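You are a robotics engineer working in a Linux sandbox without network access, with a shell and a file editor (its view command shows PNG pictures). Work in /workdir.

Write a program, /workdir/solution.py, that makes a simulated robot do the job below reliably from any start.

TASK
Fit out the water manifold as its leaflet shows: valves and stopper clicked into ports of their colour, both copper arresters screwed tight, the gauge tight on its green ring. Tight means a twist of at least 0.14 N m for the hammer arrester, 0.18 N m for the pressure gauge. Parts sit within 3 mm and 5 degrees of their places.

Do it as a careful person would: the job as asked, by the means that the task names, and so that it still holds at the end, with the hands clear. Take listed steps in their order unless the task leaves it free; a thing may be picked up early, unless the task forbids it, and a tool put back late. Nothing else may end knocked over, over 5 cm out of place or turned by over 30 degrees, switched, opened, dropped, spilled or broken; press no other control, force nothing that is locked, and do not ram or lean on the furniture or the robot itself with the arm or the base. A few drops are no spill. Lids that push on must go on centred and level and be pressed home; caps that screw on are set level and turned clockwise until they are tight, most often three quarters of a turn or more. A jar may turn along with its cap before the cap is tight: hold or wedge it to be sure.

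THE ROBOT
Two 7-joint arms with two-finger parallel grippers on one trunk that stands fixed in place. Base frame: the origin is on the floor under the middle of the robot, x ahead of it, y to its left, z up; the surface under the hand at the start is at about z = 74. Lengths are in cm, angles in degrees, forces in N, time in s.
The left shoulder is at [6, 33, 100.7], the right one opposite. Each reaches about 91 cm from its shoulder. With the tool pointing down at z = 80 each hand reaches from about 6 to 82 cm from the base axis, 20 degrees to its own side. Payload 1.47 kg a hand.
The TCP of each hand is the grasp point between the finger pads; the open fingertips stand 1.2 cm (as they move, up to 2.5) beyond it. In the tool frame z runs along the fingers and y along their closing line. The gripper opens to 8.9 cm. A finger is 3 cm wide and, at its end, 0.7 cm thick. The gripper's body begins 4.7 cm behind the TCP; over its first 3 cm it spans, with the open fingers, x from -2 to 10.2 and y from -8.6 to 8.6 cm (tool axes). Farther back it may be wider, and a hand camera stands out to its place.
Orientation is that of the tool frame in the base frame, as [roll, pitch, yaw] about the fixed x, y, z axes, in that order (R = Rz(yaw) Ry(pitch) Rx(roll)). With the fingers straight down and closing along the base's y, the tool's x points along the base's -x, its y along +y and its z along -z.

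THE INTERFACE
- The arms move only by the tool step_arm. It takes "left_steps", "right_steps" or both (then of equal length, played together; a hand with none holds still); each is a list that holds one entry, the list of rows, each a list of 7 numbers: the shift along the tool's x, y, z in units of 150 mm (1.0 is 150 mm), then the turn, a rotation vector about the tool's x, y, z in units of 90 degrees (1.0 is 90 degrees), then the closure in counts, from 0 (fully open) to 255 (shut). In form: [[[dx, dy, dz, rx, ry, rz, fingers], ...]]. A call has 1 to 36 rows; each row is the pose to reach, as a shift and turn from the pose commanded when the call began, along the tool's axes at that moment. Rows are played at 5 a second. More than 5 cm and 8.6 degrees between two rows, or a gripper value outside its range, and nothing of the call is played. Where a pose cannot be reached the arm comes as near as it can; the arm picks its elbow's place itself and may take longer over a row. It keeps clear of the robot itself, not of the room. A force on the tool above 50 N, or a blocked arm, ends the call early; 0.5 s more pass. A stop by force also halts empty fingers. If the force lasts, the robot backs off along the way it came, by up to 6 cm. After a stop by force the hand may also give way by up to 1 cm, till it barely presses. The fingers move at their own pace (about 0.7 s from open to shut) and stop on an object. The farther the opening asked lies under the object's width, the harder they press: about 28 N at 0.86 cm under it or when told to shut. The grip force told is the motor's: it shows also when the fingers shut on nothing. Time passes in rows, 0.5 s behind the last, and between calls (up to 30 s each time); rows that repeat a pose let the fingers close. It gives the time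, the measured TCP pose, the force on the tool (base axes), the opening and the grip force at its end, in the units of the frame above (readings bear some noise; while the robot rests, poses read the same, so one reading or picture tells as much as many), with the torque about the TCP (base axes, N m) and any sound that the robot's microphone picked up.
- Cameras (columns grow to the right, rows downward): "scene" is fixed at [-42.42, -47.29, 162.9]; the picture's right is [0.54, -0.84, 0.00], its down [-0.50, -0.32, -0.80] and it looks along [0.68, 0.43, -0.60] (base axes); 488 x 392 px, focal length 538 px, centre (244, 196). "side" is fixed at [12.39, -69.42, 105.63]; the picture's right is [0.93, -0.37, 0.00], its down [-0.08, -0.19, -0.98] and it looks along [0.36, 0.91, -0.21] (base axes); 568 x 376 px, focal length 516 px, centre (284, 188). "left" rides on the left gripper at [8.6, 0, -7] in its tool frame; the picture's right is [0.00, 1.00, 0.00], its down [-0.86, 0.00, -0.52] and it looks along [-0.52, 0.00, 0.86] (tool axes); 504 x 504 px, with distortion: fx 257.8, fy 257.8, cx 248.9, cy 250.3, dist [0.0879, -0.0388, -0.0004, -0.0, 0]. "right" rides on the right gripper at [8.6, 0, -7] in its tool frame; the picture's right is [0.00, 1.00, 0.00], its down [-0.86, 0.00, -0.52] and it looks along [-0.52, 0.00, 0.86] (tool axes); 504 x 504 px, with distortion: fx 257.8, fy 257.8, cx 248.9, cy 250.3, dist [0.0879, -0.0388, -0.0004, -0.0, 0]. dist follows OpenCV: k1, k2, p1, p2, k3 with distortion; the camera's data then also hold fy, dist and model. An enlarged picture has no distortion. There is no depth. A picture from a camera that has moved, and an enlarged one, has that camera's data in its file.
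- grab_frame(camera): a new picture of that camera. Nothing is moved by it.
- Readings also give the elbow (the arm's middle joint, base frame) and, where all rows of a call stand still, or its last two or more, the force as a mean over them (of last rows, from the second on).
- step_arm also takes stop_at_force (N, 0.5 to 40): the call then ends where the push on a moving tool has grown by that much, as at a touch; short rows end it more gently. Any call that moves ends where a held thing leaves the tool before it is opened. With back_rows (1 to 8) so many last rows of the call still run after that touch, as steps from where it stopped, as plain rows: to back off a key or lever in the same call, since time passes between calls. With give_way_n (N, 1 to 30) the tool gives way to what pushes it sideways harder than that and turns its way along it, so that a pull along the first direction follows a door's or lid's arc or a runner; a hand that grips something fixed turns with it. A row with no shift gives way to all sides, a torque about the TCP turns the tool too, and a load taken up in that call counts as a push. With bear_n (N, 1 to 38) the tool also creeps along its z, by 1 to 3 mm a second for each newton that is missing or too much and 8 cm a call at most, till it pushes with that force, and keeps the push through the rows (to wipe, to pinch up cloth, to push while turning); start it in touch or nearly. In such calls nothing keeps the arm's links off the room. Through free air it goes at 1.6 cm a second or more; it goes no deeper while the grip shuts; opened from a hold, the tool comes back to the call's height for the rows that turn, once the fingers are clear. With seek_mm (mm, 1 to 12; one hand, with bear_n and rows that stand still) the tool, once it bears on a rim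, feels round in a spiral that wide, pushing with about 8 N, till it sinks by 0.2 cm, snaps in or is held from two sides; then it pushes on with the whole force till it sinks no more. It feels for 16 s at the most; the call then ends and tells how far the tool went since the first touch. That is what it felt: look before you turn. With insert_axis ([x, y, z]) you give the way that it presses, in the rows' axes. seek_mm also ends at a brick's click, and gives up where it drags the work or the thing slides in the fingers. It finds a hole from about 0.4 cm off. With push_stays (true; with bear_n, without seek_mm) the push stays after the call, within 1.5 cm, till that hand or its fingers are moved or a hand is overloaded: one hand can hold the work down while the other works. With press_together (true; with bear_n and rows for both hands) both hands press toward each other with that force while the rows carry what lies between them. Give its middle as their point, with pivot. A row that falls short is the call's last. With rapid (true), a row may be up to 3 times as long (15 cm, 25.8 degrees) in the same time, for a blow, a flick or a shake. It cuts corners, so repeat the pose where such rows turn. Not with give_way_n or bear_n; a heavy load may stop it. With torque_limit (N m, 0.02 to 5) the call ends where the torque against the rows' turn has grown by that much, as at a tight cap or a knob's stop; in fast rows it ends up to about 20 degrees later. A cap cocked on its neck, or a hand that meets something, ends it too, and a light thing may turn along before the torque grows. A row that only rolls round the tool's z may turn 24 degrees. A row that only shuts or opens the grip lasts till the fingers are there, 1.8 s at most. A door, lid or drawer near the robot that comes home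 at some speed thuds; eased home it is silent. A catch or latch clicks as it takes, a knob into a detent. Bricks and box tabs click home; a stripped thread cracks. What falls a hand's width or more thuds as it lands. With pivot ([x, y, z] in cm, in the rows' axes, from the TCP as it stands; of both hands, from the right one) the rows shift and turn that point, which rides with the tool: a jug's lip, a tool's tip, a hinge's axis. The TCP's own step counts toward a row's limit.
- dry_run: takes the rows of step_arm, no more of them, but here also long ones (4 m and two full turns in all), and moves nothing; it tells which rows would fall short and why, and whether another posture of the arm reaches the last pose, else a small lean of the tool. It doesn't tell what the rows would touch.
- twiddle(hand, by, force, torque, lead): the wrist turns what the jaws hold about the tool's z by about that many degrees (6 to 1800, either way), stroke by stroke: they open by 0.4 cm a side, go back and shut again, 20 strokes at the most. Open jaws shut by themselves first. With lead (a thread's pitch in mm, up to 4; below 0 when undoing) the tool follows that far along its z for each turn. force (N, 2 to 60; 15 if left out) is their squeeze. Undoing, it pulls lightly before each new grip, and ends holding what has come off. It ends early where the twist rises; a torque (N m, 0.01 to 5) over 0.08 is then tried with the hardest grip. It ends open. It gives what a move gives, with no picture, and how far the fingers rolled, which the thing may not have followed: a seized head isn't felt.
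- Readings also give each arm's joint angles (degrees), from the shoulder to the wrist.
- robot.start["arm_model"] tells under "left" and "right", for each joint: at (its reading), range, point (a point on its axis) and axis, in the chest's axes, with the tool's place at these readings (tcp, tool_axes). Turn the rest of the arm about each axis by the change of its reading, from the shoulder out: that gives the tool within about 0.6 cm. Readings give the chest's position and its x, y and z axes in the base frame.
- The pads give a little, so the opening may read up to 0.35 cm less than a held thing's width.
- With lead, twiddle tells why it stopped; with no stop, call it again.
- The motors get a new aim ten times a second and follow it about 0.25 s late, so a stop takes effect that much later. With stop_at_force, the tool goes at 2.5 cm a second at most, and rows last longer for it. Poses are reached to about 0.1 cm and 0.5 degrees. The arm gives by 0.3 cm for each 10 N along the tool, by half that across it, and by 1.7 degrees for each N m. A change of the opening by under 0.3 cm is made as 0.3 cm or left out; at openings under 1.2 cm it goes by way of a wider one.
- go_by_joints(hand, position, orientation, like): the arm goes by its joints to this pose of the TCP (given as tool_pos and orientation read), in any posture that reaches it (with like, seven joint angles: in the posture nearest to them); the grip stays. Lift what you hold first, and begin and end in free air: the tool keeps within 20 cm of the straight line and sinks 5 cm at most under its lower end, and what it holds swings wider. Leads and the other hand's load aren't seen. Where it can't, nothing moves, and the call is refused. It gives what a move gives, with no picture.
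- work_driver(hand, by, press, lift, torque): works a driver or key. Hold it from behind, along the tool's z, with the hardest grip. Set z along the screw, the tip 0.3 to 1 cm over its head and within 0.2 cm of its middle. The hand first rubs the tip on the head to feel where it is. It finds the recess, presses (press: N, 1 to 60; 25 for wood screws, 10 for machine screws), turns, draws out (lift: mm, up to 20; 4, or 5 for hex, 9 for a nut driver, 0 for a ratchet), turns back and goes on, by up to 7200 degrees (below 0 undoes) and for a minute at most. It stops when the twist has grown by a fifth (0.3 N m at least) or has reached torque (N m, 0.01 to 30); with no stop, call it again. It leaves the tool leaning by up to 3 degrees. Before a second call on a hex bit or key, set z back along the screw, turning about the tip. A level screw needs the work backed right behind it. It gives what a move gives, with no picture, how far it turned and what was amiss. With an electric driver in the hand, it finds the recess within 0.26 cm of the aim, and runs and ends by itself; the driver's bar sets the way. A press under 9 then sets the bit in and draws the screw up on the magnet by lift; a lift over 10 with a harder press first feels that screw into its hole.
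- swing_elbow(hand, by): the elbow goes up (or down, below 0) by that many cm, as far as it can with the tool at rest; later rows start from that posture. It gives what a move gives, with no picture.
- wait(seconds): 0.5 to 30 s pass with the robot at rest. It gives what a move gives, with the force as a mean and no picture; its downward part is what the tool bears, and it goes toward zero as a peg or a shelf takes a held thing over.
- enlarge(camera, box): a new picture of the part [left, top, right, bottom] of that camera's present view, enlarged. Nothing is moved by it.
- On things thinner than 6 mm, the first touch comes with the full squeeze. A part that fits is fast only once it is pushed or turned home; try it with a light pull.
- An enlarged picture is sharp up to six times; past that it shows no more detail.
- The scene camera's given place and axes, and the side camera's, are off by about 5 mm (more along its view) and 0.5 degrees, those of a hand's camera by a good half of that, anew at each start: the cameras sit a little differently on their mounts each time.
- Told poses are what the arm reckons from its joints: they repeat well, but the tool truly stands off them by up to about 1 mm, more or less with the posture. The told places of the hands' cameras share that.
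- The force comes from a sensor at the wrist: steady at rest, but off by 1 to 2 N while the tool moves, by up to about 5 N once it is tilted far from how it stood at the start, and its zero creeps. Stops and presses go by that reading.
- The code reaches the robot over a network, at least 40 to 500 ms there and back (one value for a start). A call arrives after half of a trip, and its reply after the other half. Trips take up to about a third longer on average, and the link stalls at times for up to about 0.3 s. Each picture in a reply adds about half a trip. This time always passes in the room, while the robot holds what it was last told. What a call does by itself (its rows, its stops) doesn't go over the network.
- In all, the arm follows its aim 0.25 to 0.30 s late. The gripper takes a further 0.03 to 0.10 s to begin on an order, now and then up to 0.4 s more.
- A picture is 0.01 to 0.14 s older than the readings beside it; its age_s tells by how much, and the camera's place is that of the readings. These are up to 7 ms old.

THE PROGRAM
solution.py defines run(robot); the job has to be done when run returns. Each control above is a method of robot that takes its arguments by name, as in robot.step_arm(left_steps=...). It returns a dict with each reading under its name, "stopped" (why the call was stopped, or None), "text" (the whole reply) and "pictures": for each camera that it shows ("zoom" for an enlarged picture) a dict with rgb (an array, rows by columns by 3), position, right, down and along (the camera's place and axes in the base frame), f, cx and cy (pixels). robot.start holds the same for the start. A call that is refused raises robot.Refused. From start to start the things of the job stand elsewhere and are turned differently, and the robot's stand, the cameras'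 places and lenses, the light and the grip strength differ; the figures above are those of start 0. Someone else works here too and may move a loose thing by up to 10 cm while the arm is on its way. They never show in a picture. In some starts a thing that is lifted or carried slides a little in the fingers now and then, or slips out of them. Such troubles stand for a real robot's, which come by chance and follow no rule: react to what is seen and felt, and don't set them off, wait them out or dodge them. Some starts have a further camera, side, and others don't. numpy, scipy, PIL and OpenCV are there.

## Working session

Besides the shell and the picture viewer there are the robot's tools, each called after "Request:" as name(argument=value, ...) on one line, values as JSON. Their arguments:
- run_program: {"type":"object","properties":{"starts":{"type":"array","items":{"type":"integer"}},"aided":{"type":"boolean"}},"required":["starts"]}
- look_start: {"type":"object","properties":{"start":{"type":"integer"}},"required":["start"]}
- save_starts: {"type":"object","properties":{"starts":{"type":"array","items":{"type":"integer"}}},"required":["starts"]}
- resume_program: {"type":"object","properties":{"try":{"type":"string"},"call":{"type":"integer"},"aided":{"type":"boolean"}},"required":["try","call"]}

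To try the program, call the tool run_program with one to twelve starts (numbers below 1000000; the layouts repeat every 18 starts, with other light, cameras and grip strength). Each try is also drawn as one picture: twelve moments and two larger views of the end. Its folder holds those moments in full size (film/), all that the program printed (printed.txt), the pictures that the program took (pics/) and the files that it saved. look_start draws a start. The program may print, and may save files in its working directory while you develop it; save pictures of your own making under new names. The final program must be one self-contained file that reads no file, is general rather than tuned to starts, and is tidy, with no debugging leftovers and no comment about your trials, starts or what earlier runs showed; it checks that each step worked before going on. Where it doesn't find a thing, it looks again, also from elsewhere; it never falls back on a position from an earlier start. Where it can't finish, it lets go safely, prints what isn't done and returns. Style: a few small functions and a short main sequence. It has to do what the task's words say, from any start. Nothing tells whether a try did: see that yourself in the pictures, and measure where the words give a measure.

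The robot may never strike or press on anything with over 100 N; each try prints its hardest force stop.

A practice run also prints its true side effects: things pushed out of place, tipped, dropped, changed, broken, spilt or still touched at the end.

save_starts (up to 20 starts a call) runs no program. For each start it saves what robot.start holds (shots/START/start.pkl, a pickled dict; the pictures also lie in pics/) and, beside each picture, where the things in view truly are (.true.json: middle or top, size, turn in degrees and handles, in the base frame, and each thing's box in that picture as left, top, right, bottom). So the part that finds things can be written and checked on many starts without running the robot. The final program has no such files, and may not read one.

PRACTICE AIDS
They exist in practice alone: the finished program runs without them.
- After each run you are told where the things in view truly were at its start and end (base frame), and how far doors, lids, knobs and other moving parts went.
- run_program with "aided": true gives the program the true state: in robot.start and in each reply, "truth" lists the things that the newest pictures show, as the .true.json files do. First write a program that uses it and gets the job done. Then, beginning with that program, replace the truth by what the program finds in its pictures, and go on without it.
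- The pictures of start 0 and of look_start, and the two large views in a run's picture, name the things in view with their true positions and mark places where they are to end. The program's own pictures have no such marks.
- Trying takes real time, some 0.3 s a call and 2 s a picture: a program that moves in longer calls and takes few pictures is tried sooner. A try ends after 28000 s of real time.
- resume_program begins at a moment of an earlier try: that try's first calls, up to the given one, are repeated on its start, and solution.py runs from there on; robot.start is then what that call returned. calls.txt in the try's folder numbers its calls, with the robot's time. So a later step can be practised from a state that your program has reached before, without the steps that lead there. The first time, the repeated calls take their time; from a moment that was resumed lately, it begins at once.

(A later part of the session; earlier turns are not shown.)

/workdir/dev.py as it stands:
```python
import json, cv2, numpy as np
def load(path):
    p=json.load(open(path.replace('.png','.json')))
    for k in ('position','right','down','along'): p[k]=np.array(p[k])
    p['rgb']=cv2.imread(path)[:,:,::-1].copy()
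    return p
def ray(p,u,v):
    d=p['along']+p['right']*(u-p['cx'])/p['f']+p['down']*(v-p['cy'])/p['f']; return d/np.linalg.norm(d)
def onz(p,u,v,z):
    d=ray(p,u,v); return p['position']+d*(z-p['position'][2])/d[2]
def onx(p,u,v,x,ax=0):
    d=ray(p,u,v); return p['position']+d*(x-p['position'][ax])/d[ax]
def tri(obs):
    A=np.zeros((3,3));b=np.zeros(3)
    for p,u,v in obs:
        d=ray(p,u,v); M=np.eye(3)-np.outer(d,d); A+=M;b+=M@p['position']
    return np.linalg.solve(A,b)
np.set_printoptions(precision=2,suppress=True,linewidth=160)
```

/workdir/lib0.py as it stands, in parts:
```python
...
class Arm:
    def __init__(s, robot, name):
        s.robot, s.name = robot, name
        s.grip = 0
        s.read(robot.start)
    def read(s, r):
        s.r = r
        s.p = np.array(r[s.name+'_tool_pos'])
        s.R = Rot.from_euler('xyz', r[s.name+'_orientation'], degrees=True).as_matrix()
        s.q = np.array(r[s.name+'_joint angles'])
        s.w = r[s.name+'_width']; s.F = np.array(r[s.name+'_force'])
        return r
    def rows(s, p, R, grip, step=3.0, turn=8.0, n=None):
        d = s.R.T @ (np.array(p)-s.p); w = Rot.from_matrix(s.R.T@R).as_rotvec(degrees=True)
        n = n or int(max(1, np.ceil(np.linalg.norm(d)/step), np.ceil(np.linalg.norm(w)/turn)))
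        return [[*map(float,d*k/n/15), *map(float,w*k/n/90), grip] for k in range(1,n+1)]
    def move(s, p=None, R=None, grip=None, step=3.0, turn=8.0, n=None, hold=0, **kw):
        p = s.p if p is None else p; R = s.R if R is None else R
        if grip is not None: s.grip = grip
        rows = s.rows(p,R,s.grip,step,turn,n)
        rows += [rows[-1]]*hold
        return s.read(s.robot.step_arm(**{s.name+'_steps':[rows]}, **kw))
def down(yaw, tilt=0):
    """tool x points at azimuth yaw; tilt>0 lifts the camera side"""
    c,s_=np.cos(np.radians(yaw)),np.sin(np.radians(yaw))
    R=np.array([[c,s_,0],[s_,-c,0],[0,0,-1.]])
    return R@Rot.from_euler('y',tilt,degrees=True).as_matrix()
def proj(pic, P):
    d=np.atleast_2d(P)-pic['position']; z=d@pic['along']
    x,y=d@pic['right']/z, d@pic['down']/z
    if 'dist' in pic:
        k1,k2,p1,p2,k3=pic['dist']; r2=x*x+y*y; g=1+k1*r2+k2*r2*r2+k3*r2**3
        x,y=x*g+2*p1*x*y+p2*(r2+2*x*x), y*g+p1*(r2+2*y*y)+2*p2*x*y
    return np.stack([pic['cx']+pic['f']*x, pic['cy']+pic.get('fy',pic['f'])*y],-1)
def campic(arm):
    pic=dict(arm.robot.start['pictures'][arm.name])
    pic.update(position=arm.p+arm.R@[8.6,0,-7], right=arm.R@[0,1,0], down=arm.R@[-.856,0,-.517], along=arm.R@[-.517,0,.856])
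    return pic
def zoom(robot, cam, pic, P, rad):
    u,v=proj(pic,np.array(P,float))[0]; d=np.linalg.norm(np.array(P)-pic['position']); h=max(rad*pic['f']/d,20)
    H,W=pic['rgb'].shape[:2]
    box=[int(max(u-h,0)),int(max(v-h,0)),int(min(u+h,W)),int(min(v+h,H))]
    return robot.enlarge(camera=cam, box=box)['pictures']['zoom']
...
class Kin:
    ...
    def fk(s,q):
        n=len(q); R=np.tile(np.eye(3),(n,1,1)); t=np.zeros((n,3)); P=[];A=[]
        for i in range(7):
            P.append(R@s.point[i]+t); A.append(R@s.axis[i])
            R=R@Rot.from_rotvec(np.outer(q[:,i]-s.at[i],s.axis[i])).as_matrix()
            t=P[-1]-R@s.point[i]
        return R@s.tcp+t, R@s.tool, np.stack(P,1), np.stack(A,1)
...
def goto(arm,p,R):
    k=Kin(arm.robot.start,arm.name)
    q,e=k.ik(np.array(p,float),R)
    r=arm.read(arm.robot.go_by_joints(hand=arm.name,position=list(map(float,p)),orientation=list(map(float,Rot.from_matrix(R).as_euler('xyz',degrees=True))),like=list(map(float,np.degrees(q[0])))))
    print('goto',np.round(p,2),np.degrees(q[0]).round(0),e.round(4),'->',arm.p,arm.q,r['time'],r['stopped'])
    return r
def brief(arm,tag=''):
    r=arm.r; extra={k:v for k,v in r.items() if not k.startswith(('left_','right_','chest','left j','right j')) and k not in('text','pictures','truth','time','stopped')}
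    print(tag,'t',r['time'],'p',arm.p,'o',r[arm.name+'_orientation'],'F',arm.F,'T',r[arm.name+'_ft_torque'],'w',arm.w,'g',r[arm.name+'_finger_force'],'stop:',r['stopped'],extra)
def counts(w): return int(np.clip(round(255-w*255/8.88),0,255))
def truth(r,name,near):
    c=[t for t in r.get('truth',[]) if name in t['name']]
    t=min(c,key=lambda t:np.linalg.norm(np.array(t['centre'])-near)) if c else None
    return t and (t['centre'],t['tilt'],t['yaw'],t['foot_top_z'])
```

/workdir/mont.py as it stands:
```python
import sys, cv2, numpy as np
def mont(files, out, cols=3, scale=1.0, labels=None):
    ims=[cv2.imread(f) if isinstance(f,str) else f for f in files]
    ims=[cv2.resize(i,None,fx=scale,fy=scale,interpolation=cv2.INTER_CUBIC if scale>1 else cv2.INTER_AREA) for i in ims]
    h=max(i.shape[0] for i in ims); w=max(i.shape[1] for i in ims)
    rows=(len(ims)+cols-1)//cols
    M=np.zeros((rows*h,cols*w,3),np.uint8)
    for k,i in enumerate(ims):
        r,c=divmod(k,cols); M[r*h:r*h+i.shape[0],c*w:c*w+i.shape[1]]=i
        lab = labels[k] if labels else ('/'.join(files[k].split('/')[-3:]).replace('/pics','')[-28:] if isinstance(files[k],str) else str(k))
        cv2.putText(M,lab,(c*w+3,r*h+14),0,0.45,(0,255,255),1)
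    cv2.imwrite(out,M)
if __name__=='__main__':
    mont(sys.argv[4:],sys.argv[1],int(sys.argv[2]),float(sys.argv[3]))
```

View /workdir/tmp/a.png

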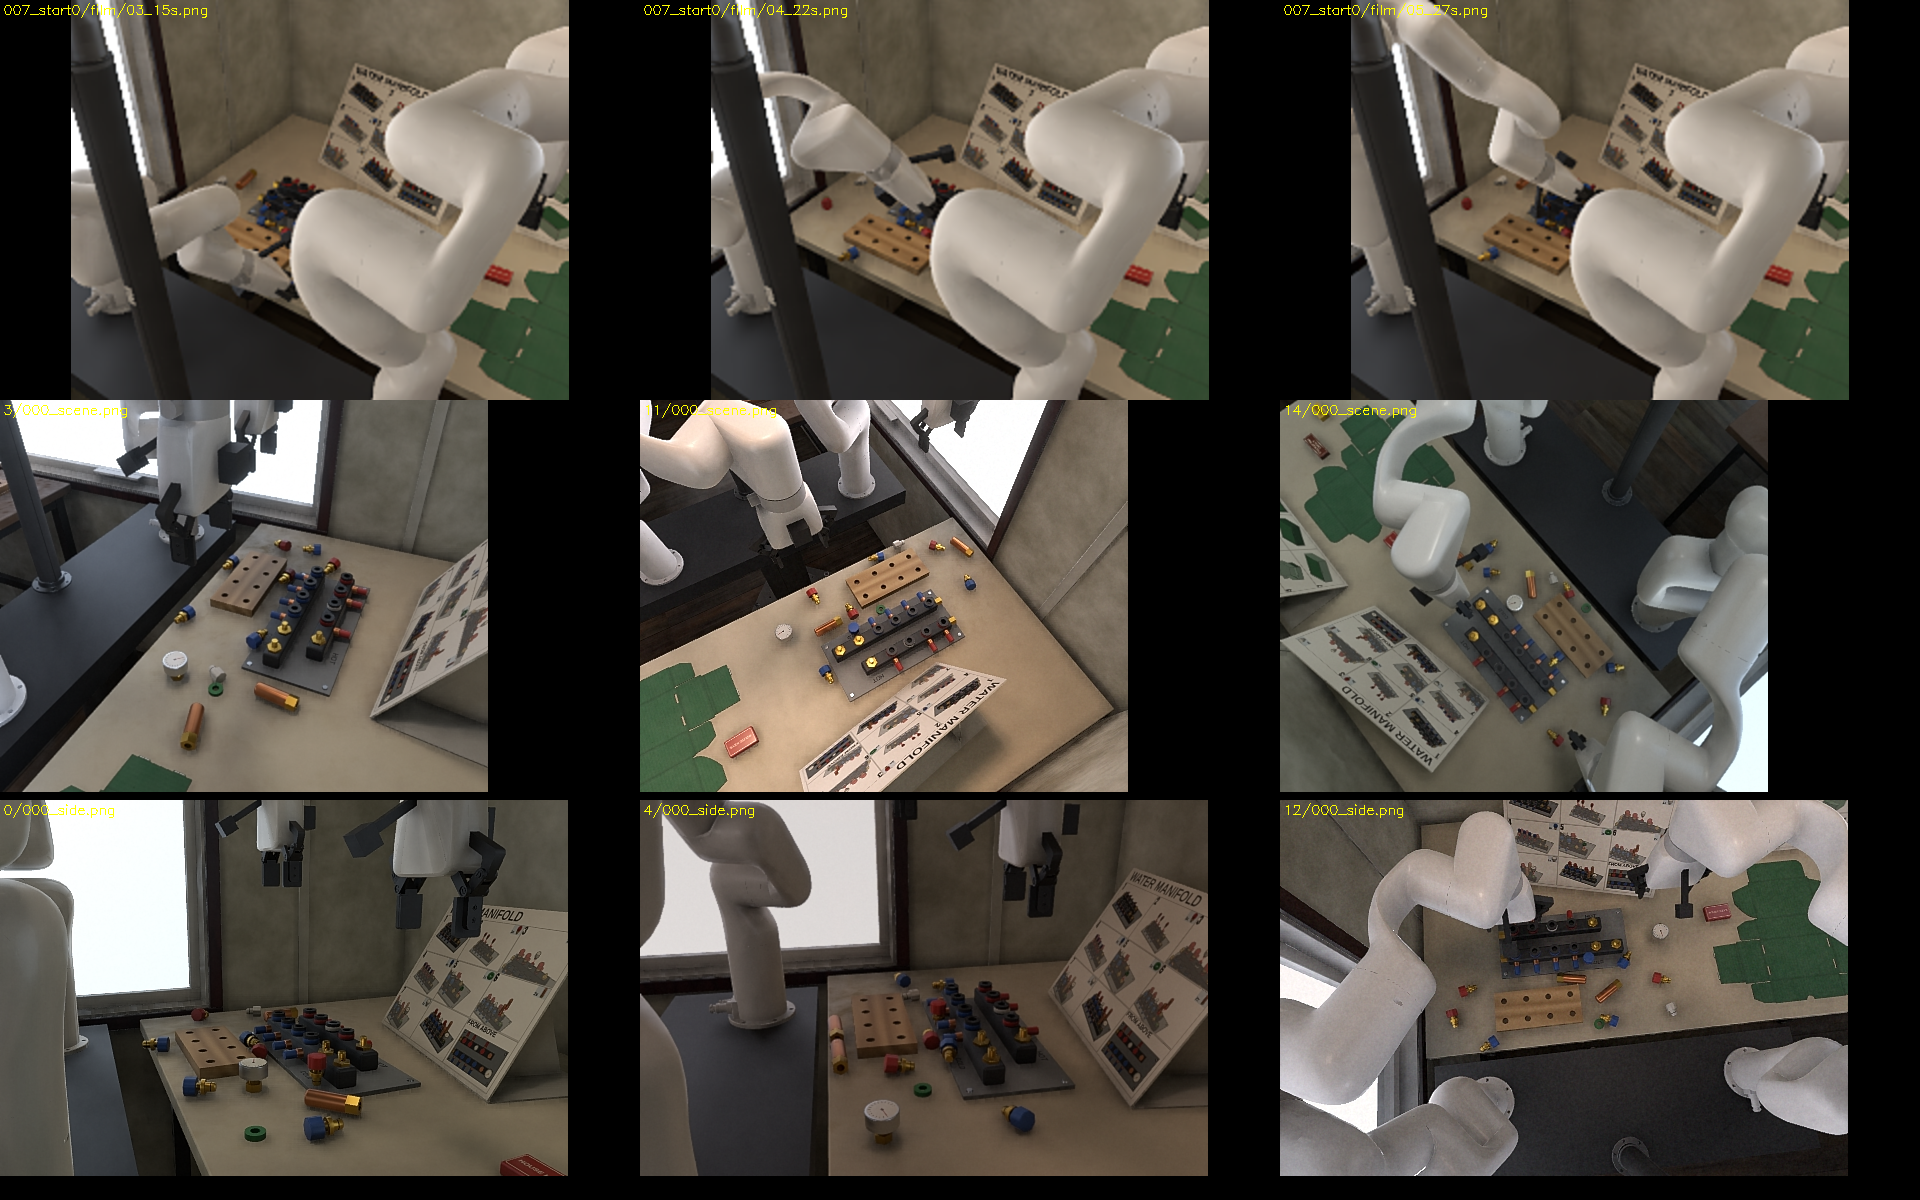

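```bash
cd /workdir; cat >> dev.py <<'EOF'
OFF={0:(0,0),1:(5,0),2:(5,0),3:(0,0),4:(-5,5),5:(10,0),6:(15,5),7:(0,0),8:(0,0),9:(0,0),10:(0,10),11:(10,5),12:(-5,0),13:(-5,5),14:(-5,5),15:(10,0),16:(20,0),17:(10,0)}
EOF
python3 - <<'EOF'
from dev import *
from lib0 import proj, Kin
from mont import mont
import pickle
def rect(s,cam,y,x0=-30,x1=90,z0=65,z1=115,sc=4):
    p=load(f'shots/{s}/pics/000_{cam}.png'); zs,xs=np.mgrid[z1:z0:-1/sc,x0:x1:1/sc]
    W=np.stack([xs+OFF[s][0],np.full_like(xs,y+OFF[s][1]),zs],-1).reshape(-1,3)
    uv=proj(p,W).reshape(*xs.shape,2).astype('f4')
    return cv2.remap(p['rgb'][:,:,::-1].copy(),uv[...,0],uv[...,1],1)
ims=[];lab=[]
for y in (48,51,54):
    for s,c in ((0,'side'),(2,'scene'),(11,'scene')):
        im=rect(s,c,y); 
        for x in range(0,480,40): cv2.line(im,(x,0),(x,200),(0,90,0))
        for z in range(0,200,40): cv2.line(im,(0,z),(480,z),(0,90,0))
        ims.append(im); lab.append(f'{s} y={y}')
# table top view
for s in (11,1,14):
    p=load(f'shots/{s}/pics/000_scene.png'); xs,ys=np.mgrid[10:110:.25,-50:70:.25]
    W=np.stack([xs+OFF[s][0],ys+OFF[s][1],np.full_like(xs,74)],-1).reshape(-1,3); uv=proj(p,W).reshape(*xs.shape,2).astype('f4')
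    im=cv2.remap(p['rgb'][:,:,::-1].copy(),uv[...,0],uv[...,1],1)
    for x in range(0,480,40): cv2.line(im,(x,0),(x,400),(0,90,0))
    for z in range(0,400,40): cv2.line(im,(0,z),(480,z),(0,90,0))
    ims.append(im); lab.append(str(s))
mont(ims[:9],'tmp/a.png',3,1,lab); a=cv2.imread('tmp/a.png'); mont(ims[9:],'tmp/b.png',3,1,lab[9:]); cv2.imwrite('tmp/a.png',np.vstack([a,cv2.imread('tmp/b.png')]))
k=Kin(pickle.load(open('shots/0/start.pkl','rb')),'left')
for q in ([56.6,-38.6,0.8,164.5,-29.3,21,41.5],[51.1,-44.1,17.4,166.4,-39.9,27.3,74.4],[41.0, -37.8, -1.3, 159.6, -65.2, 33.5, -91.5]):
    print(k.fk(np.radians([q]))[2][0][2:].tolist().__repr__()[:0], np.round(k.fk(np.radians([q]))[2][0][[2,3,4,6]],1).tolist())
EOF
```

```text
 [[-4.1, 48.2, 123.6], [-1.9, 44.8, 126.9], [15.7, 17.7, 113.1], [20.4, 7.2, 108.7]]
 [[-6.8, 48.8, 121.8], [-5.8, 45.1, 125.2], [11.1, 16.8, 113.0], [15.6, 6.7, 107.6]]
 [[-7.5, 44.8, 123.9], [-4.3, 42.1, 127.1], [21.0, 20.7, 115.6], [28.5, 13.1, 109.5]]
```

View /workdir/tmp/a.png

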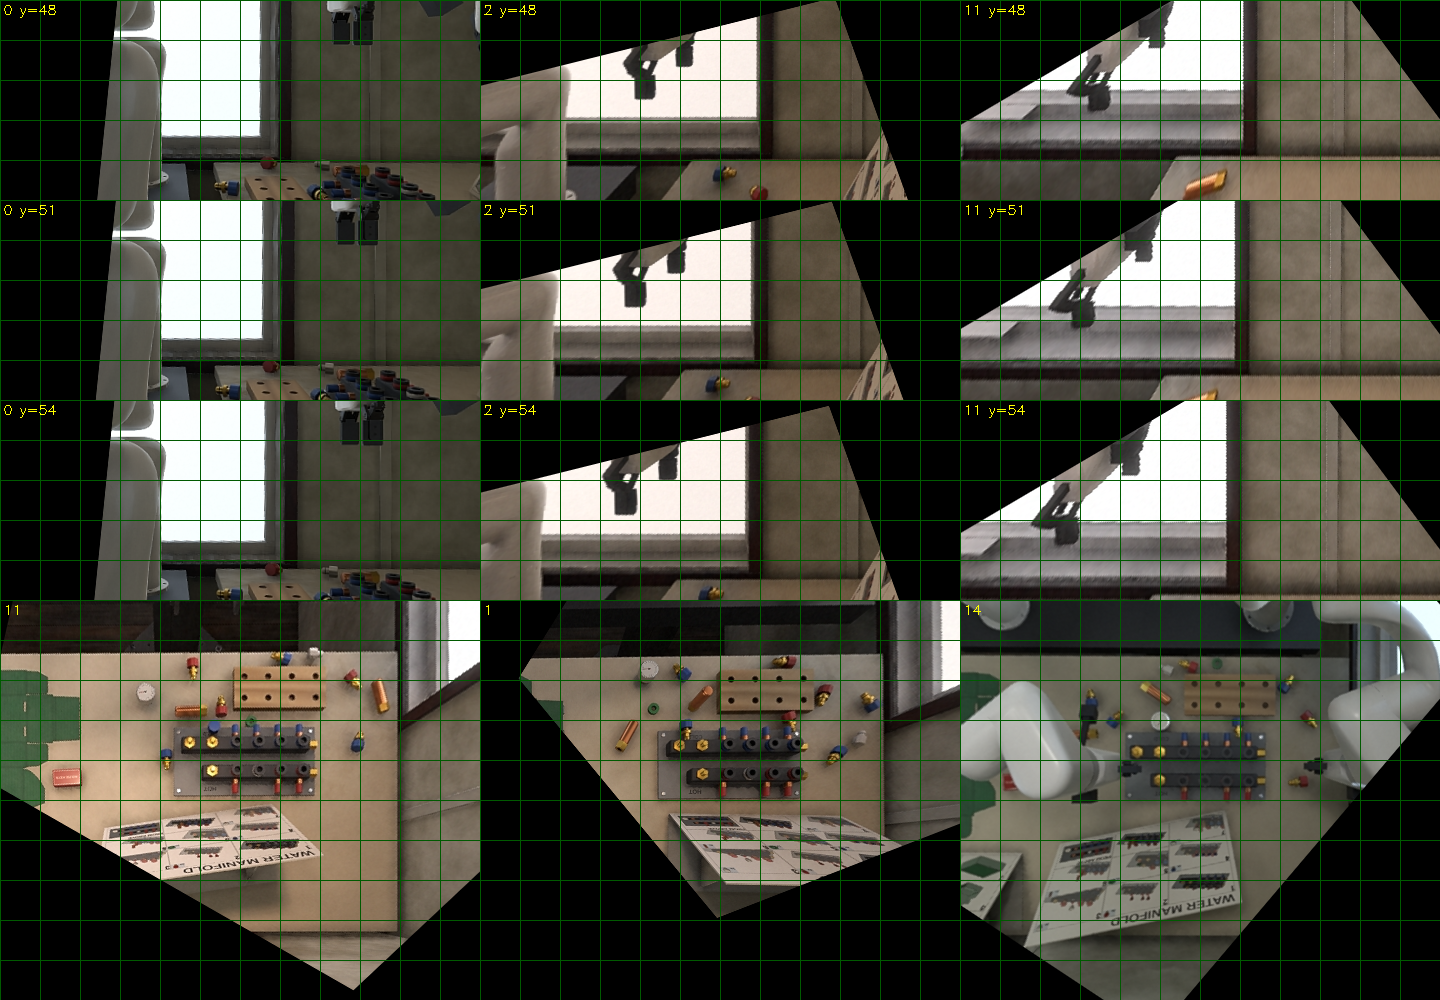

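```bash
cd /workdir; python3 - <<'EOF'
s=open('lib0.py').read()
s=s.replace("""        s.read(robot.start)
""","""        s.read(robot.start); s.cp,s.cR=s.p,s.R
""")
s=s.replace("d = s.R.T @ (np.array(p)-s.p); w = Rot.from_matrix(s.R.T@R).as_rotvec(degrees=True)","d = s.cR.T @ (np.array(p)-s.cp); w = Rot.from_matrix(s.cR.T@R).as_rotvec(degrees=True)")
s=s.replace("p = s.p if p is None else p; R = s.R if R is None else R","p = s.cp if p is None else p; R = s.cR if R is None else R")
s=s.replace("""        return s.read(s.robot.step_arm(**{s.name+'_steps':[rows]}, **kw))""","""        r=s.read(s.robot.step_arm(**{s.name+'_steps':[rows]}, **kw))
        s.cp,s.cR=(s.p,s.R) if r['stopped'] or 'bear_n' in kw or 'give_way_n' in kw else (np.array(p,float),R)
        return r""")
s=s.replace("    print('goto'","    arm.cp,arm.cR=(arm.p,arm.R) if r['stopped'] else (np.array(p,float),R)\n    print('goto'")
s=s.replace("""extra={k:v for k,v in r.items() if not k.startswith(('left_','right_','chest','left j','right j')) and k not in('text','pictures','truth','time','stopped')}""","""extra=[l for l in r['text'].split('\\n') if not l.startswith(('left_','right_','chest','left j','right j','time','truth','hardest','stops so'))]""")
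s=s.replace("'stop:',r['stopped'],extra)","'q',arm.q.round(0).astype(int).tolist(),'STOP' if r['stopped'] else '',extra)")
open('lib0.py','w').write(s)
EOF
cat > e1.py <<'EOF'
def run(robot):
    L,A=Arm(robot,'left'),Arm(robot,'right')
    goto(L,[38,36,115],down(90))
    def see(name,near):
        r=robot.enlarge(camera='side',box=[270,205,390,300]); print('   TRUTH',truth(r,name,near))
    # ring
    A.move(grip=counts(4)); R=down(90); p=np.array([30.8,-13.1,76.6])
    goto(A,p+[0,0,12],R); A.move(p+[0,0,1],hold=2); A.move(p-[0,0,.6],step=.3,stop_at_force=4); brief(A,'table')
    A.move(A.p+[0,0,.2]); 
    for w in (2.9,2.5,2.2): A.move(grip=counts(w)); brief(A,f'close {w}')
    h=A.p[2]-74
    A.move(p+[0,0,14]); brief(A,'up'); zoom(robot,'right',campic(A),A.p-[0,0,2.2],3)
    stud=np.array([47.6,-3.6,78.6]); R=down(0)
    goto(A,stud+[0,0,14],R); A.move(stud+[0,0,h+2.3],hold=2); brief(A,'over'); zoom(robot,'right',campic(A),stud+[0,0,1.5],3); see('ring',stud)
    A.move(stud+[0,0,h-.3],step=.3,stop_at_force=5); brief(A,'down'); see('ring',stud)
    A.move(grip=counts(3.6)); A.move(A.p+[0,0,15]); see('ring',stud)
    # arrester
    hd=-47; a=np.array([np.cos(np.radians(hd)),np.sin(np.radians(hd)),0])
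    g=np.array([43.1,-9.8,75.3])-1.4*a
    R=down(hd,45); kt=np.array([-.7,0,1.5]); p=g-R@kt
    A.move(grip=counts(4.2)); goto(A,p+[0,0,15],R); A.move(p+[0,0,3],hold=2); A.move(p,step=1,stop_at_force=6,hold=2); brief(A,'down')
    A.move(grip=255); brief(A,'close'); A.move(p+[0,0,20]); brief(A,'up'); zoom(robot,'right',campic(A),A.p+A.R@(kt+[1.3,0,1.3]),5.5)
    stud=np.array([54.35,1.6,80.2]); R=down(200,-45); p=stud+[0,0,5.3]-R@kt
    goto(A,p+[0,0,15],R); A.move(p+[0,0,.6],hold=2); brief(A,'over'); see('arrester',stud); zoom(robot,'right',campic(A),stud+[0,0,1.5],4)
    A.move(p-[0,0,2],step=.15,stop_at_force=4); brief(A,'touch'); see('arrester',stud)
    A.move(n=5,bear_n=10,seek_mm=4,insert_axis=list(map(float,A.cR.T@[0,0,-1]))); brief(A,'seek'); see('arrester',stud)
    A.move(grip=counts(4)); brief(A,'open'); A.move(A.p-6*A.R[:,2]); A.move(A.p+[0,0,12]); see('arrester',stud)
    R=down(90); goto(A,stud+[0,0,18],R); A.move(stud+[0,0,6.5],step=1,stop_at_force=6); brief(A,'around')
    for k in range(3):
        A.read(robot.twiddle(hand='right',by=360,force=20,torque=0.25,lead=2)); brief(A,'twiddle'); see('arrester',stud)
EOF
cat lib0.py e1.py > solution.py
```

```text
(no output)
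```

Request:
run_program(starts=[0], aided=true)

```text
start 0: the program ran to its end; ended at 80 s after 47 calls; force stops 0; side effects: none; picture: runs/008_start0/film.png
truly, at the start (base frame, cm): sealing ring middle [30.8, -13.1, 74.4], turned 144.0 degrees; valve cartridge middle [40.9, 19.7, 75.4], turned -76.0 degrees; valve cartridge middle [44.1, -2.5, 77.1], turned -22.0 degrees; valve cartridge middle [38.8, -16.1, 75.3], turned 87.0 degrees; blanking stopper middle [48.5, 41.6, 75.2], turned 160.0 degrees; valve cartridge middle [36.5, 42.7, 75.3], turned 47.0 degrees; valve cartridge middle [23.8, 24.1, 75.4], turned 159.0 degrees; valve cartridge middle [27.1, 1.6, 75.4], turned -24.0 degrees; valve cartridge middle [40.7, 14.4, 75.3], turned 157.0 degrees; hammer arrester middle [43.1, -9.8, 75.3], turned -137.0 degrees; hammer arrester middle [53.2, 36.2, 75.3], turned -84.0 degrees; pressure gauge middle [35.1, 0.8, 76.2], turned -156.0 degrees; key tin middle [55.0, -34.0, 74.8], turned -87.0 degrees; green mailer left inner wall middle [40.0, -34.1, 74.1], turned to 0.0 degrees (shut 90.0, open 0.0); green mailer left wall top middle [40.0, -37.5, 74.1], turned to 0.0 degrees (shut 90.0, open 0.0); green mailer left back ear middle [48.9, -41.9, 74.1], turned to 0.0 degrees (shut 90.0, open 0.0)
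truly, at the end (base frame, cm): sealing ring middle [48.8, -1.3, 78.4], turned 8.0 degrees; valve cartridge middle [40.9, 19.7, 75.4], turned -76.0 degrees; valve cartridge middle [44.2, -2.4, 77.1], turned -22.0 degrees; valve cartridge middle [38.3, -16.5, 75.3], turned 70.0 degrees; blanking stopper middle [48.5, 41.6, 75.2], turned 160.0 degrees; valve cartridge middle [36.5, 42.7, 75.3], turned 47.0 degrees; valve cartridge middle [23.8, 24.1, 75.4], turned 159.0 degrees; valve cartridge middle [27.1, 1.6, 75.4], turned -24.0 degrees; valve cartridge middle [40.7, 14.4, 75.3], turned 157.0 degrees; hammer arrester middle [39.5, -13.3, 75.3], turned 42.0 degrees; hammer arrester middle [53.2, 36.2, 75.3], turned -84.0 degrees; pressure gauge middle [35.1, 0.8, 76.2], turned -156.0 degrees; leaflet middle [78.0, 2.6, 87.3], turned -101.0 degrees; valve block middle [33.3, 18.5, 75.0], turned -90.0 degrees; key tin middle [55.0, -34.0, 74.8], turned -87.0 degrees; green mailer left inner wall middle [40.0, -34.1, 74.1], turned to 0.0 degrees (shut 90.0, open 0.0)
truly, parts that move: green mailer left inner wall turns from 90 (shut) to 0 (open) degrees: 0 at the start, 0 to 0 on the way, 0 at the end; green mailer left wall top turns from 90 (shut) to 0 (open) degrees: 0 at the start, 0 to 0 on the way, 0 at the end; green mailer left back ear turns from 90 (shut) to 0 (open) degrees: 0 at the start, 0 to 0 on the way, 0 at the end; green mailer left front ear turns from 90 (shut) to 0 (open) degrees: -0 at the start, -0 to -0 on the way, -0 at the end; green mailer left outer wall turns from 90 (shut) to 0 (open) degrees: -0 at the start, -0 to -0 on the way, -0 at the end
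0, 0.04] w 0.0 g 22.3 q [48, 6, 7, 129, -50, 67, 131] STOP ['stopped in row 5 (right hand): the held thing left the tool; the commanded pose is now the measured one']
goto [ 52.89   1.07 101.07] [  34.   -1.    1.  128.  -49.   14. -121.] [0.] -> [ 52.9    1.01 101.09] [  31.3   -1.2    3.5  128.   -48.5   13.8 -121.6] 45.7 None
over t 47.8 p [52.91  1.07 86.66] o [179.8, 45.0, -160.2] F [ 0.3 -0.3  0.2] T [0.01, 0.03, 0.05] w 0.0 g 22.2 q [32, 17, 1, 122, -108, 10, -62]  []
   TRUTH ([39.5, -13.3, 75.3], 90, 42.0, [73.4, 77.1])
touch t 52.7 p [52.95  1.1  84.08] o [179.8, 45.0, -160.2] F [-0.3 -0.2  0.6] T [-0.01, 0.01, 0.01] w 0.0 g 22.3 q [31, 20, 3, 121, -117, 11, -53]  []
   TRUTH ([39.5, -13.3, 75.3], 90, 42.0, [73.4, 77.1])
seek t 59.2 p [52.29  0.7  81.66] o [179.7, 45.5, -160.7] F [-1.8 -1.4  1.1] T [-0.09, 0.05, -0.05] w 0.0 g 22.5 q [29, 22, 6, 121, -125, 15, -45] STOP ['the right tool went since the first touch: [-0.57, -0.36, -0.67]', 'stopped in row 5 (right hand): it sank and bears again, or is held from two sides; the commanded pose is now the measured one']
   TRUTH ([39.5, -13.3, 75.3], 90, 42.0, [73.4, 77.1])
open t 60.8 p [52.35  0.75 81.75] o [179.7, 45.6, -160.7] F [-0.3  0.   0.6] T [-0.03, 0.01, 0.0] w 3.99 g 0.1 q [29, 22, 6, 121, -125, 15, -45]  []
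   TRUTH ([39.5, -13.3, 75.3], 90, 42.0, [73.4, 77.1])
goto [54.35  1.6  98.2 ] [ 36.  24.  -0.  82.  -0.  73. -54.] [0.] -> [54.32  1.61 98.22] [ 34.7  24.1   1.2  82.5  -0.6  73.2 -54. ] 66.4 None
around t 71.7 p [54.33  1.61 86.68] o [179.8, 0.1, 90.1] F [-0.6 -0.1  0.6] T [0.02, -0.08, 0.0] w 3.99 g 0.0 q [34, 29, 2, 94, -1, 57, -54]  []
twiddle t 74.2 p [54.32  1.61 86.68] o [179.8, 0.1, 90.1] F [-0.7  0.   0.6] T [0.0, -0.1, 0.0] w 0.0 g 22.9 q [34, 29, 2, 94, -1, 57, -54] STOP ['fingers rolled: 0.0', 'strokes: 0', 'stopped: the jaws are shut, and hold nothing']
   TRUTH ([39.5, -13.3, 75.3], 90, 42.0, [73.4, 77.1])
twiddle t 76.7 p [54.32  1.61 86.68] o [179.8, 0.1, 90.1] F [-0.7 -0.1  0.6] T [0.02, -0.1, 0.0] w 0.0 g 22.7 q [34, 29, 2, 94, -1, 57, -54] STOP ['fingers rolled: 0.0', 'strokes: 0', 'stopped: the jaws are shut, and hold nothing']
   TRUTH ([39.5, -13.3, 75.3], 90, 42.0, [73.4, 77.1])
twiddle t 79.1 p [54.32  1.61 86.68] o [179.8, 0.1, 90.1] F [-0.6 -0.1  0.6] T [0.01, -0.09, 0.0] w 0.0 g 22.9 q [34, 29, 2, 94, -1, 57, -54] STOP ['fingers rolled: 0.0', 'strokes: 0', 'stopped: the jaws are shut, and hold nothing']
   TRUTH ([39.5, -13.3, 75.3], 90, 42.0, [73.4, 77.1])
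```

```bash
cd /workdir; D=$(ls -d runs/* | tail -1); head -c 5200 $D/printed.txt | cut -c1-400; python3 mont.py tmp/a.png 4 .8 $(ls $D/pics/*.png | grep -v 000_)
```

```text
goto [ 38  36 115] [ -5. -28.   0. 113.   0.  95.  85.] [0.] -> [ 37.97  35.97 115.03] [ -6.3 -27.9   0.6 113.    0.4  94.7  84.1] 5.4 None
goto [ 30.8 -13.1  88.6] [ 39. -23.   0. 154.  -0.  49. -51.] [0.] -> [ 30.78 -13.17  88.53] [ 38.6 -23.7   0.  154.4   0.   49.2 -51.1] 9.4 None
table t 13.3 p [ 30.82 -13.07  76.39] o [179.9, -0.1, 89.8] F [-0.2 -0.3  1. ] T [0.03, 0.0, 0.01] w 4.05 g 0.1 q [38, -2, 0, 160, 0, 21, -51] STOP ["stopped in row 6 (right hand): the force on the tool changed by as much as was asked; the commanded pose now lies on the row's line, as far along as the tool got"]
close 2.9 t 15.3 p [ 30.82 -13.09  76.61] o [179.9, -0.1, 89.8] F [-0.2  0.1 -0.4] T [0.0, -0.03, 0.0] w 2.91 g 0.0 q [38, -2, 0, 160, 0, 22, -51]  []
close 2.5 t 16.2 p [ 30.82 -13.09  76.61] o [179.9, -0.1, 89.8] F [-0.2  0.1 -0.4] T [0.0, -0.03, 0.0] w 2.67 g 18.0 q [38, -2, 0, 160, 0, 22, -51]  []
close 2.2 t 17.1 p [ 30.82 -13.09  76.61] o [179.9, -0.1, 89.8] F [-0.1  0.  -0.5] T [0.01, -0.02, 0.01] w 2.67 g 18.0 q [38, -2, 0, 160, 0, 22, -51]  []
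up t 18.8 p [ 30.72 -13.13  90.58] o [179.9, -0.2, 89.8] F [ 0.  -0.5  0. ] T [0.08, -0.01, 0.01] w 2.67 g 18.3 q [38, -26, 1, 152, 0, 53, -51]  []
goto [47.6 -3.6 92.6] [ 35.  10.  -0. 112.  -0.  58.  35.] [0.] -> [47.61 -3.59 92.64] [ 34.5   9.6   0.8 112.2  -0.2  58.   35.4] 21.7 None
over t 23.6 p [47.54 -3.61 83.52] o [179.9, 0.0, 0.1] F [ 0.  -0.2  0.1] T [0.05, 0.01, 0.02] w 2.67 g 18.3 q [34, 17, 1, 118, 0, 45, 36]  []
   TRUTH ([47.5, -3.5, 81.3], 0, 55.0, [80.9, 81.7])
down t 25.8 p [47.59 -3.57 82.69] o [179.9, 0.0, 0.1] F [ 0.1 -0.3  0.7] T [0.05, 0.0, 0.0] w 2.67 g 17.9 q [34, 18, 1, 118, -1, 44, 36] STOP ["stopped in row 5 (right hand): the force on the tool changed by as much as was asked; the commanded pose now lies on the row's line, as far along as the tool got"]
   TRUTH ([47.5, -3.5, 80.5], 0, 55.0, [80.1, 80.9])
   TRUTH ([48.8, -1.3, 78.4], 180, 8.0, [78.0, 78.8])
goto [41.76 -8.36 91.86] [ 56.   4.  -1. 128. -48.  69. 128.] [0.] -> [41.72 -8.3  91.81] [ 48.6   3.9   6.4 127.8 -48.2  69.4 128.7] 33.0 None
down t 36.7 p [41.78 -8.34 78.19] o [-179.9, -45.0, -47.2] F [-0.3  0.1  0.4] T [0.02, 0.0, 0.02] w 4.2 g 0.1 q [48, 22, 5, 129, -58, 58, 145] STOP ["stopped in row 3 (right hand): the force on the tool changed by as much as was asked; the commanded pose now lies on the row's line, as far along as the tool got"]
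close t 38.0 p [41.75 -8.36 78.18] o [179.9, -45.1, -47.1] F [-1.1 -1.2  0.2] T [0.0, 0.04, 0.01] w 2.4 g 27.7 q [48, 22, 5, 129, -58, 58, 145]  []
up t 39.6 p [41.78 -8.37 89.67] o [-180.0, -45.0, -47.1] F [-0.3 -0.3  0.4] T [0.05, 0.0, 0.04] w 0.0 g 22.3 q [48, 6, 7, 129, -50, 67, 131] STOP ['stopped in row 5 (right hand): the held thing left the tool; the commanded pose is now the measured one']
goto [ 52.89   1.07 101.07] [  34.   -1.    1.  128.  -49.   14. -121.] [0.] -> [ 52.9    1.01 101.09] [  31.3   -1.2    3.5  128.   -48.5   13.8 -121.6] 45.7 None
over t 47.8 p [52.91  1.07 86.66] o [179.8, 45.0, -160.2] F [ 0.3 -0.3  0.2] T [0.01, 0.03, 0.05] w 0.0 g 22.2 q [32, 17, 1, 122, -108, 10, -62]  []
   TRUTH ([39.5, -13.3, 75.3], 90, 42.0, [73.4, 77.1])
touch t 52.7 p [52.95  1.1  84.08] o [179.8, 45.0, -160.2] F [-0.3 -0.2  0.6] T [-0.01, 0.01, 0.01] w 0.0 g 22.3 q [31, 20, 3, 121, -117, 11, -53]  []
   TRUTH ([39.5, -13.3, 75.3], 90, 42.0, [73.4, 77.1])
seek t 59.2 p [52.29  0.7  81.66] o [179.7, 45.5, -160.7] F [-1.8 -1.4  1.1] T [-0.09, 0.05, -0.05] w 0.0 g 22.5 q [29, 22, 6, 121, -125, 15, -45] STOP ['the right tool went since the first touch: [-0.57, -0.36, -0.67]', 'stopped in row 5 (right hand): it sank and bears again, or is held from two sides; the commanded pose is now the measured one']
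   TRUTH ([39.5, -13.3, 75.3], 90, 42.0, [73.4, 77.1])
open t 60.8 p [52.35  0.75 81.75] o [179.7, 45.6, -160.7] F [-0.3  0.   0.6] T [-0.03, 0.01, 0.0] w 3.99 g 0.1 q [29, 22, 6, 121, -125, 15, -45]  []
   TRUTH ([39.5, -13.3, 75.3], 90, 42.0, [73.4, 77.1])
goto [54.35  1.6  98.2 ] [ 36.  24.  -0.  82.  -0.  73. -54.] [0.] -> [54.32  1.61 98.22] [ 34.7  24.1   1.2  82.5  -0.6  73.2 -54. ] 66.4 None
around t 71.7 p [54.33  1.61 86.68] o [179.8, 0.1, 90.1] F [-0.6 -0.1  0.6] T [0.02, -0.08, 0.0] w 3.99 g 0.0 q [34, 29, 2, 94, -1, 57, -54]  []
twiddle t 74.2 p [54.32  1.61 86.68] o [179.8, 0.1, 90.1] F [-0.7  0.   0.6] T [0.0, -0.1, 0.0] w 0.0 g 22.9 q [34, 29, 2, 94, -1, 57, -54] STOP ['fingers rolled: 0.0', 'strokes: 0', 'stopped: the jaws are shut, and hold nothing']
   TRUTH ([39.5, -13.3, 75.3], 90, 42.0, [73.4, 77.1])
twiddle t 76.7 p [54.32  1.61 86.68] o [179.8, 0.1, 90.1] F [-0.7 -0.1  0.6] T [0.02, -0.1, 0.0] w 0.0 g 22.7 q [34, 29, 2, 94, -1, 57, -54] STOP ['fingers rolled: 0.0', 'strokes: 0', 'stopped: the jaws are shut, and hold nothing']
   TRUTH ([39.5, -13.3, 75.3], 90, 42.0, [73.4, 77.1])
twiddle t 79.1 p [54.32  1.61 86.68] o [179.8, 0.1, 90.1] F [-0.6 -0.1  0.6] T [0.01, -0.09, 0.0] w 0.0 g 22.9 q [34, 29, 2, 94, -1, 57, -54] STOP ['fingers rolled: 0.0', 'strokes: 0', 'stopped: the jaws are shut, and hold nothing']
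   TRUTH ([39.5, -13.3, 75.3], 90, 42.0, [73.4, 77.1])
```

View /workdir/tmp/a.png

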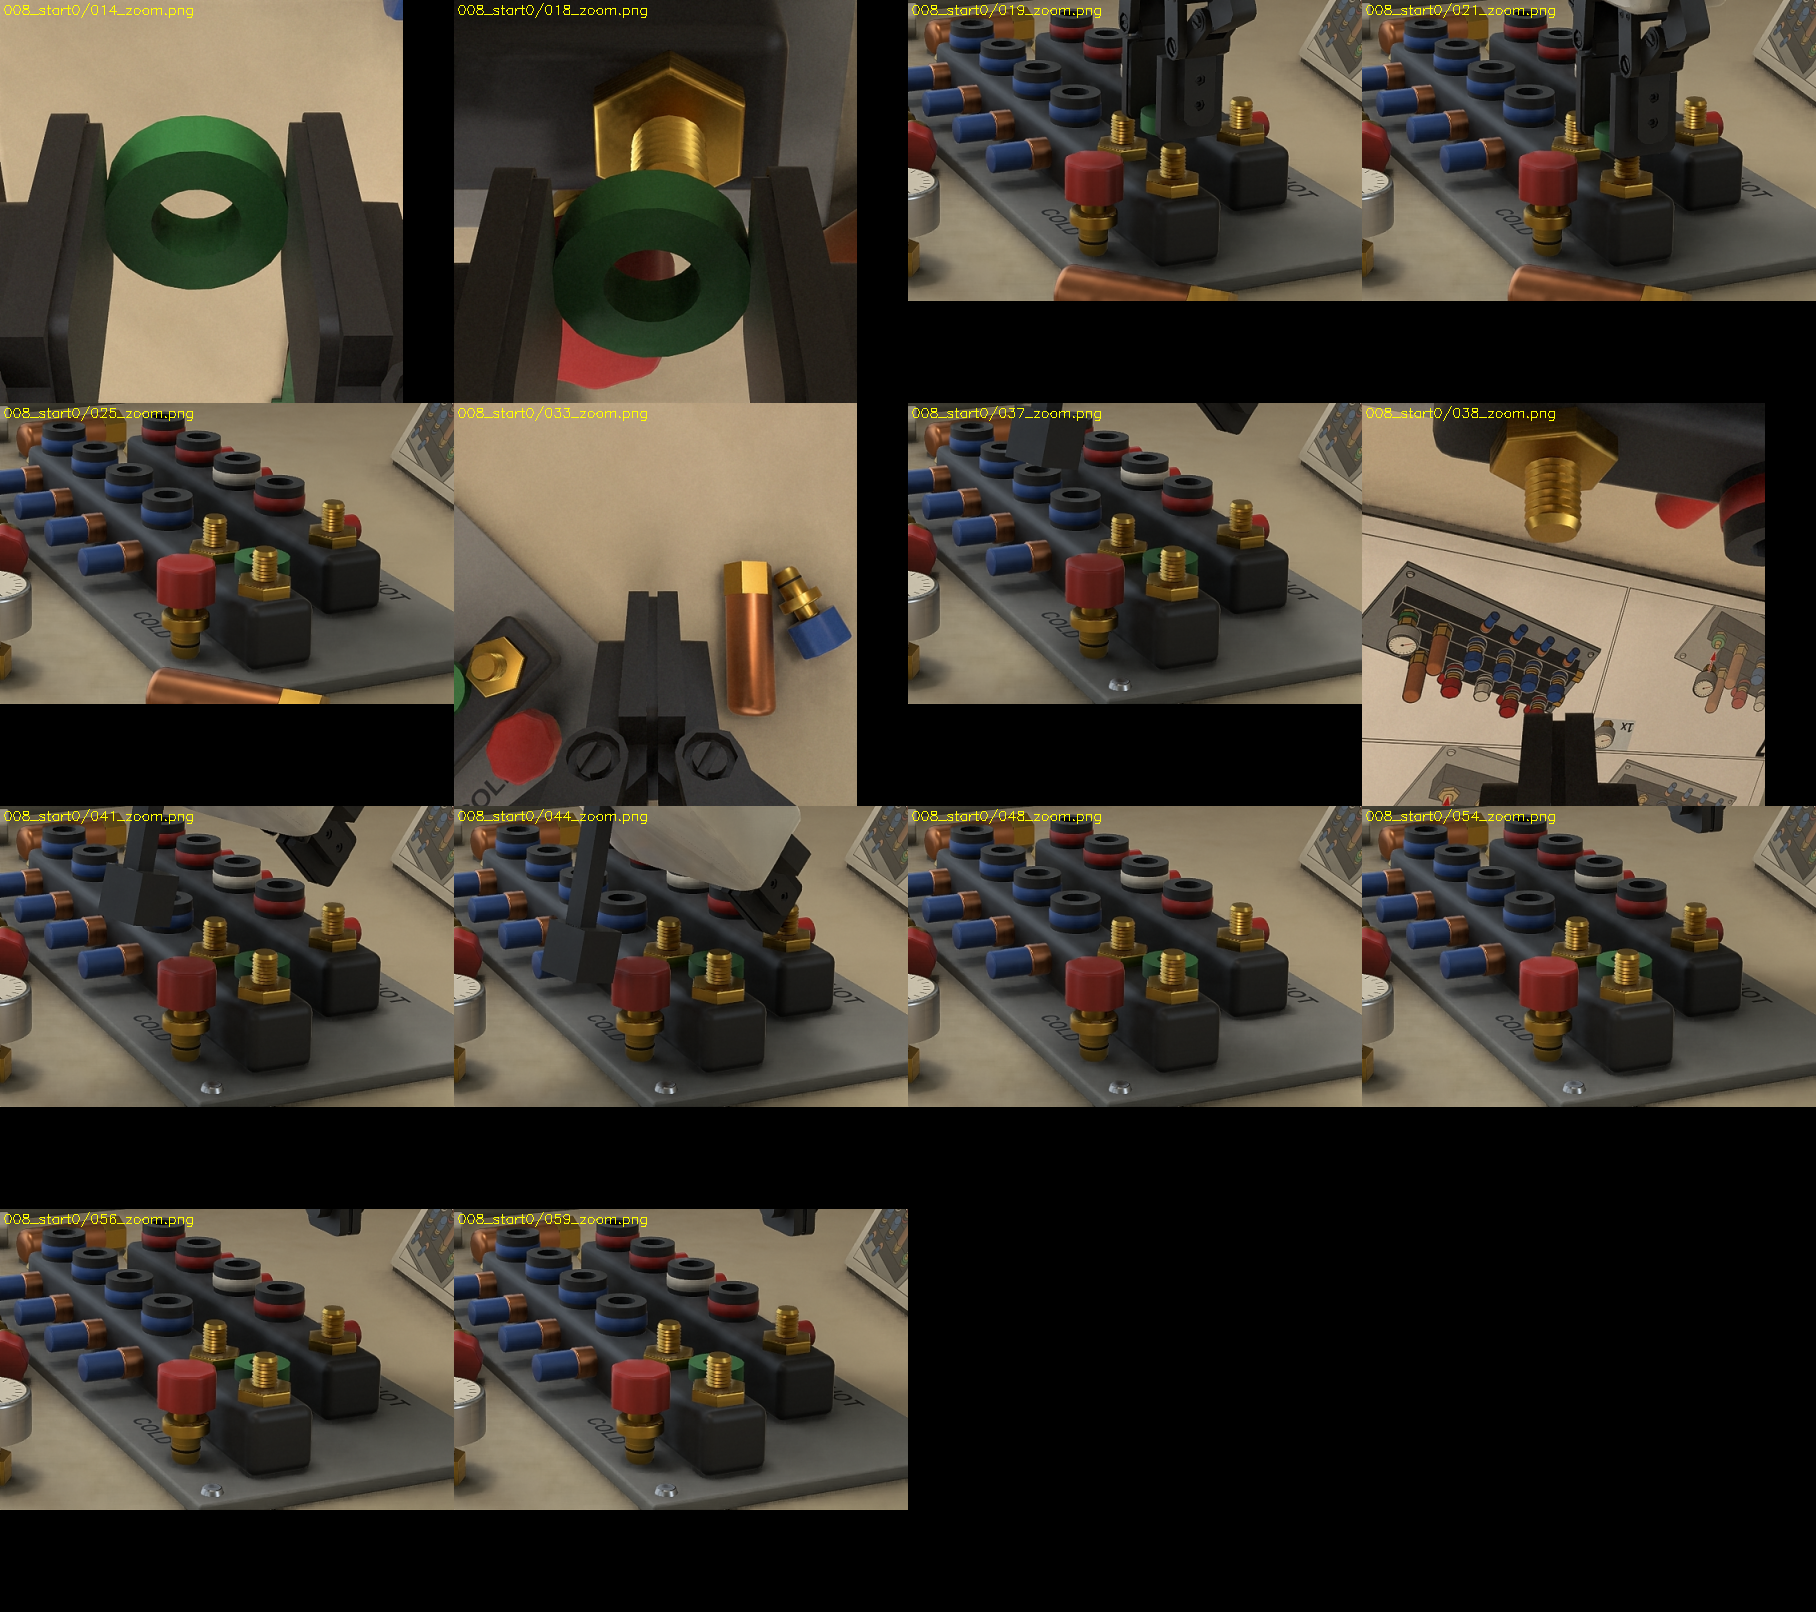

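```bash
cd /workdir; cat > e1.py <<'EOF'
def run(robot):
    L,A=Arm(robot,'left'),Arm(robot,'right')
    goto(L,[38,36,115],down(90))
    def see(name,near):
        r=robot.enlarge(camera='side',box=[270,205,390,300]); print('   TRUTH',truth(r,name,near))
    dn=lambda A:list(map(float,A.cR.T@[0,0,-1]))
    A.move(grip=counts(4)); R=down(90); p=np.array([30.8,-13.1,76.6])
    goto(A,p+[0,0,12],R); A.move(p+[0,0,1],hold=2); A.move(p,step=.3)
    A.move(grip=255); brief(A,'close'); h=A.p[2]-74
    A.move(p+[0,0,14])
    stud=np.array([47.6,-3.6,78.6]); R=down(0)
    goto(A,stud+[0,0,14],R); A.move(stud+[0.15,0.15,h+1.8],hold=2); see('ring',stud)
    A.move(n=5,bear_n=5,seek_mm=4); brief(A,'seek'); see('ring',stud)
    A.move(grip=counts(3.6)); A.move(A.p+[0,0,15]); see('ring',stud)
    # gauge
    A.move(grip=counts(6)); R=down(60); p=np.array([35.1,.8,78.7])
    goto(A,p+[0,0,14],R); A.move(p+[0,0,3],hold=2); A.move(p,step=.6,stop_at_force=6); A.move(grip=255); brief(A,'close'); h=A.p[2]-74
    A.move(p+[0,0,14]); zoom(robot,'right',campic(A),A.p-[0,0,2.2],4)
    goto(A,stud+[0,0,16],down(-30)); A.move(stud+[0.15,-0.1,h+1.9],hold=2); see('gauge',stud)
    A.move(n=5,bear_n=8,seek_mm=4); brief(A,'seek'); see('gauge',stud)
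    for k in range(3):
        A.read(robot.twiddle(hand='right',by=360,force=20,torque=0.25,lead=2)); brief(A,'twiddle'); see('gauge',stud)
    A.cp,A.cR=A.p,A.R; A.grip=counts(6); A.move(); A.move(A.p+[0,0,15]); goto(A,[35,-35,110],down(90))
    # arrester
    A=L
    hd=5; a=np.array([np.cos(np.radians(hd)),np.sin(np.radians(hd)),0])
    g=np.array([53.2,36.2,75.3])-1.4*a
    R=down(hd,45); kt=np.array([-.7,0,1.5]); p=g-R@kt
    A.move(grip=counts(4.2)); goto(A,p+[0,0,15],R); A.move(p+[0,0,3],hold=2); A.move(p,step=1,stop_at_force=6,hold=2); brief(A,'down')
    A.move(grip=255); A.move(p+[0,0,20]); brief(A,'up'); zoom(robot,'left',campic(A),A.p+A.R@(kt+[1.3,0,1.3]),5.5)
    stud=np.array([54.35,1.6,80.2]); R=down(130,-45); p=stud+[0,0,5.3]-R@kt
    goto(A,p+[0,0,15],R); A.move(p+[0,0,.6],hold=2); brief(A,'over'); see('arrester',stud); zoom(robot,'left',campic(A),stud+[0,0,1.5],4)
    A.move(n=5,bear_n=10,seek_mm=4,insert_axis=dn(A)); brief(A,'seek'); see('arrester',stud)
    A.move(grip=counts(4)); brief(A,'open'); A.move(A.p-6*A.R[:,2]); A.move(A.p+[0,0,12]); see('arrester',stud)
    R=down(0); goto(A,stud+[0,0,18],R); A.move(stud+[0,0,6.5],step=1,stop_at_force=6); brief(A,'around')
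    for k in range(3):
        A.read(robot.twiddle(hand='left',by=360,force=20,torque=0.25,lead=2)); brief(A,'twiddle'); see('arrester',stud)
EOF
sed -i "s/    print('goto'.*/    if r['stopped']: print('GOTO STOPPED',r['stopped'],arm.q)/" lib0.py
cat lib0.py e1.py > solution.py
```

```text
(no output)
```

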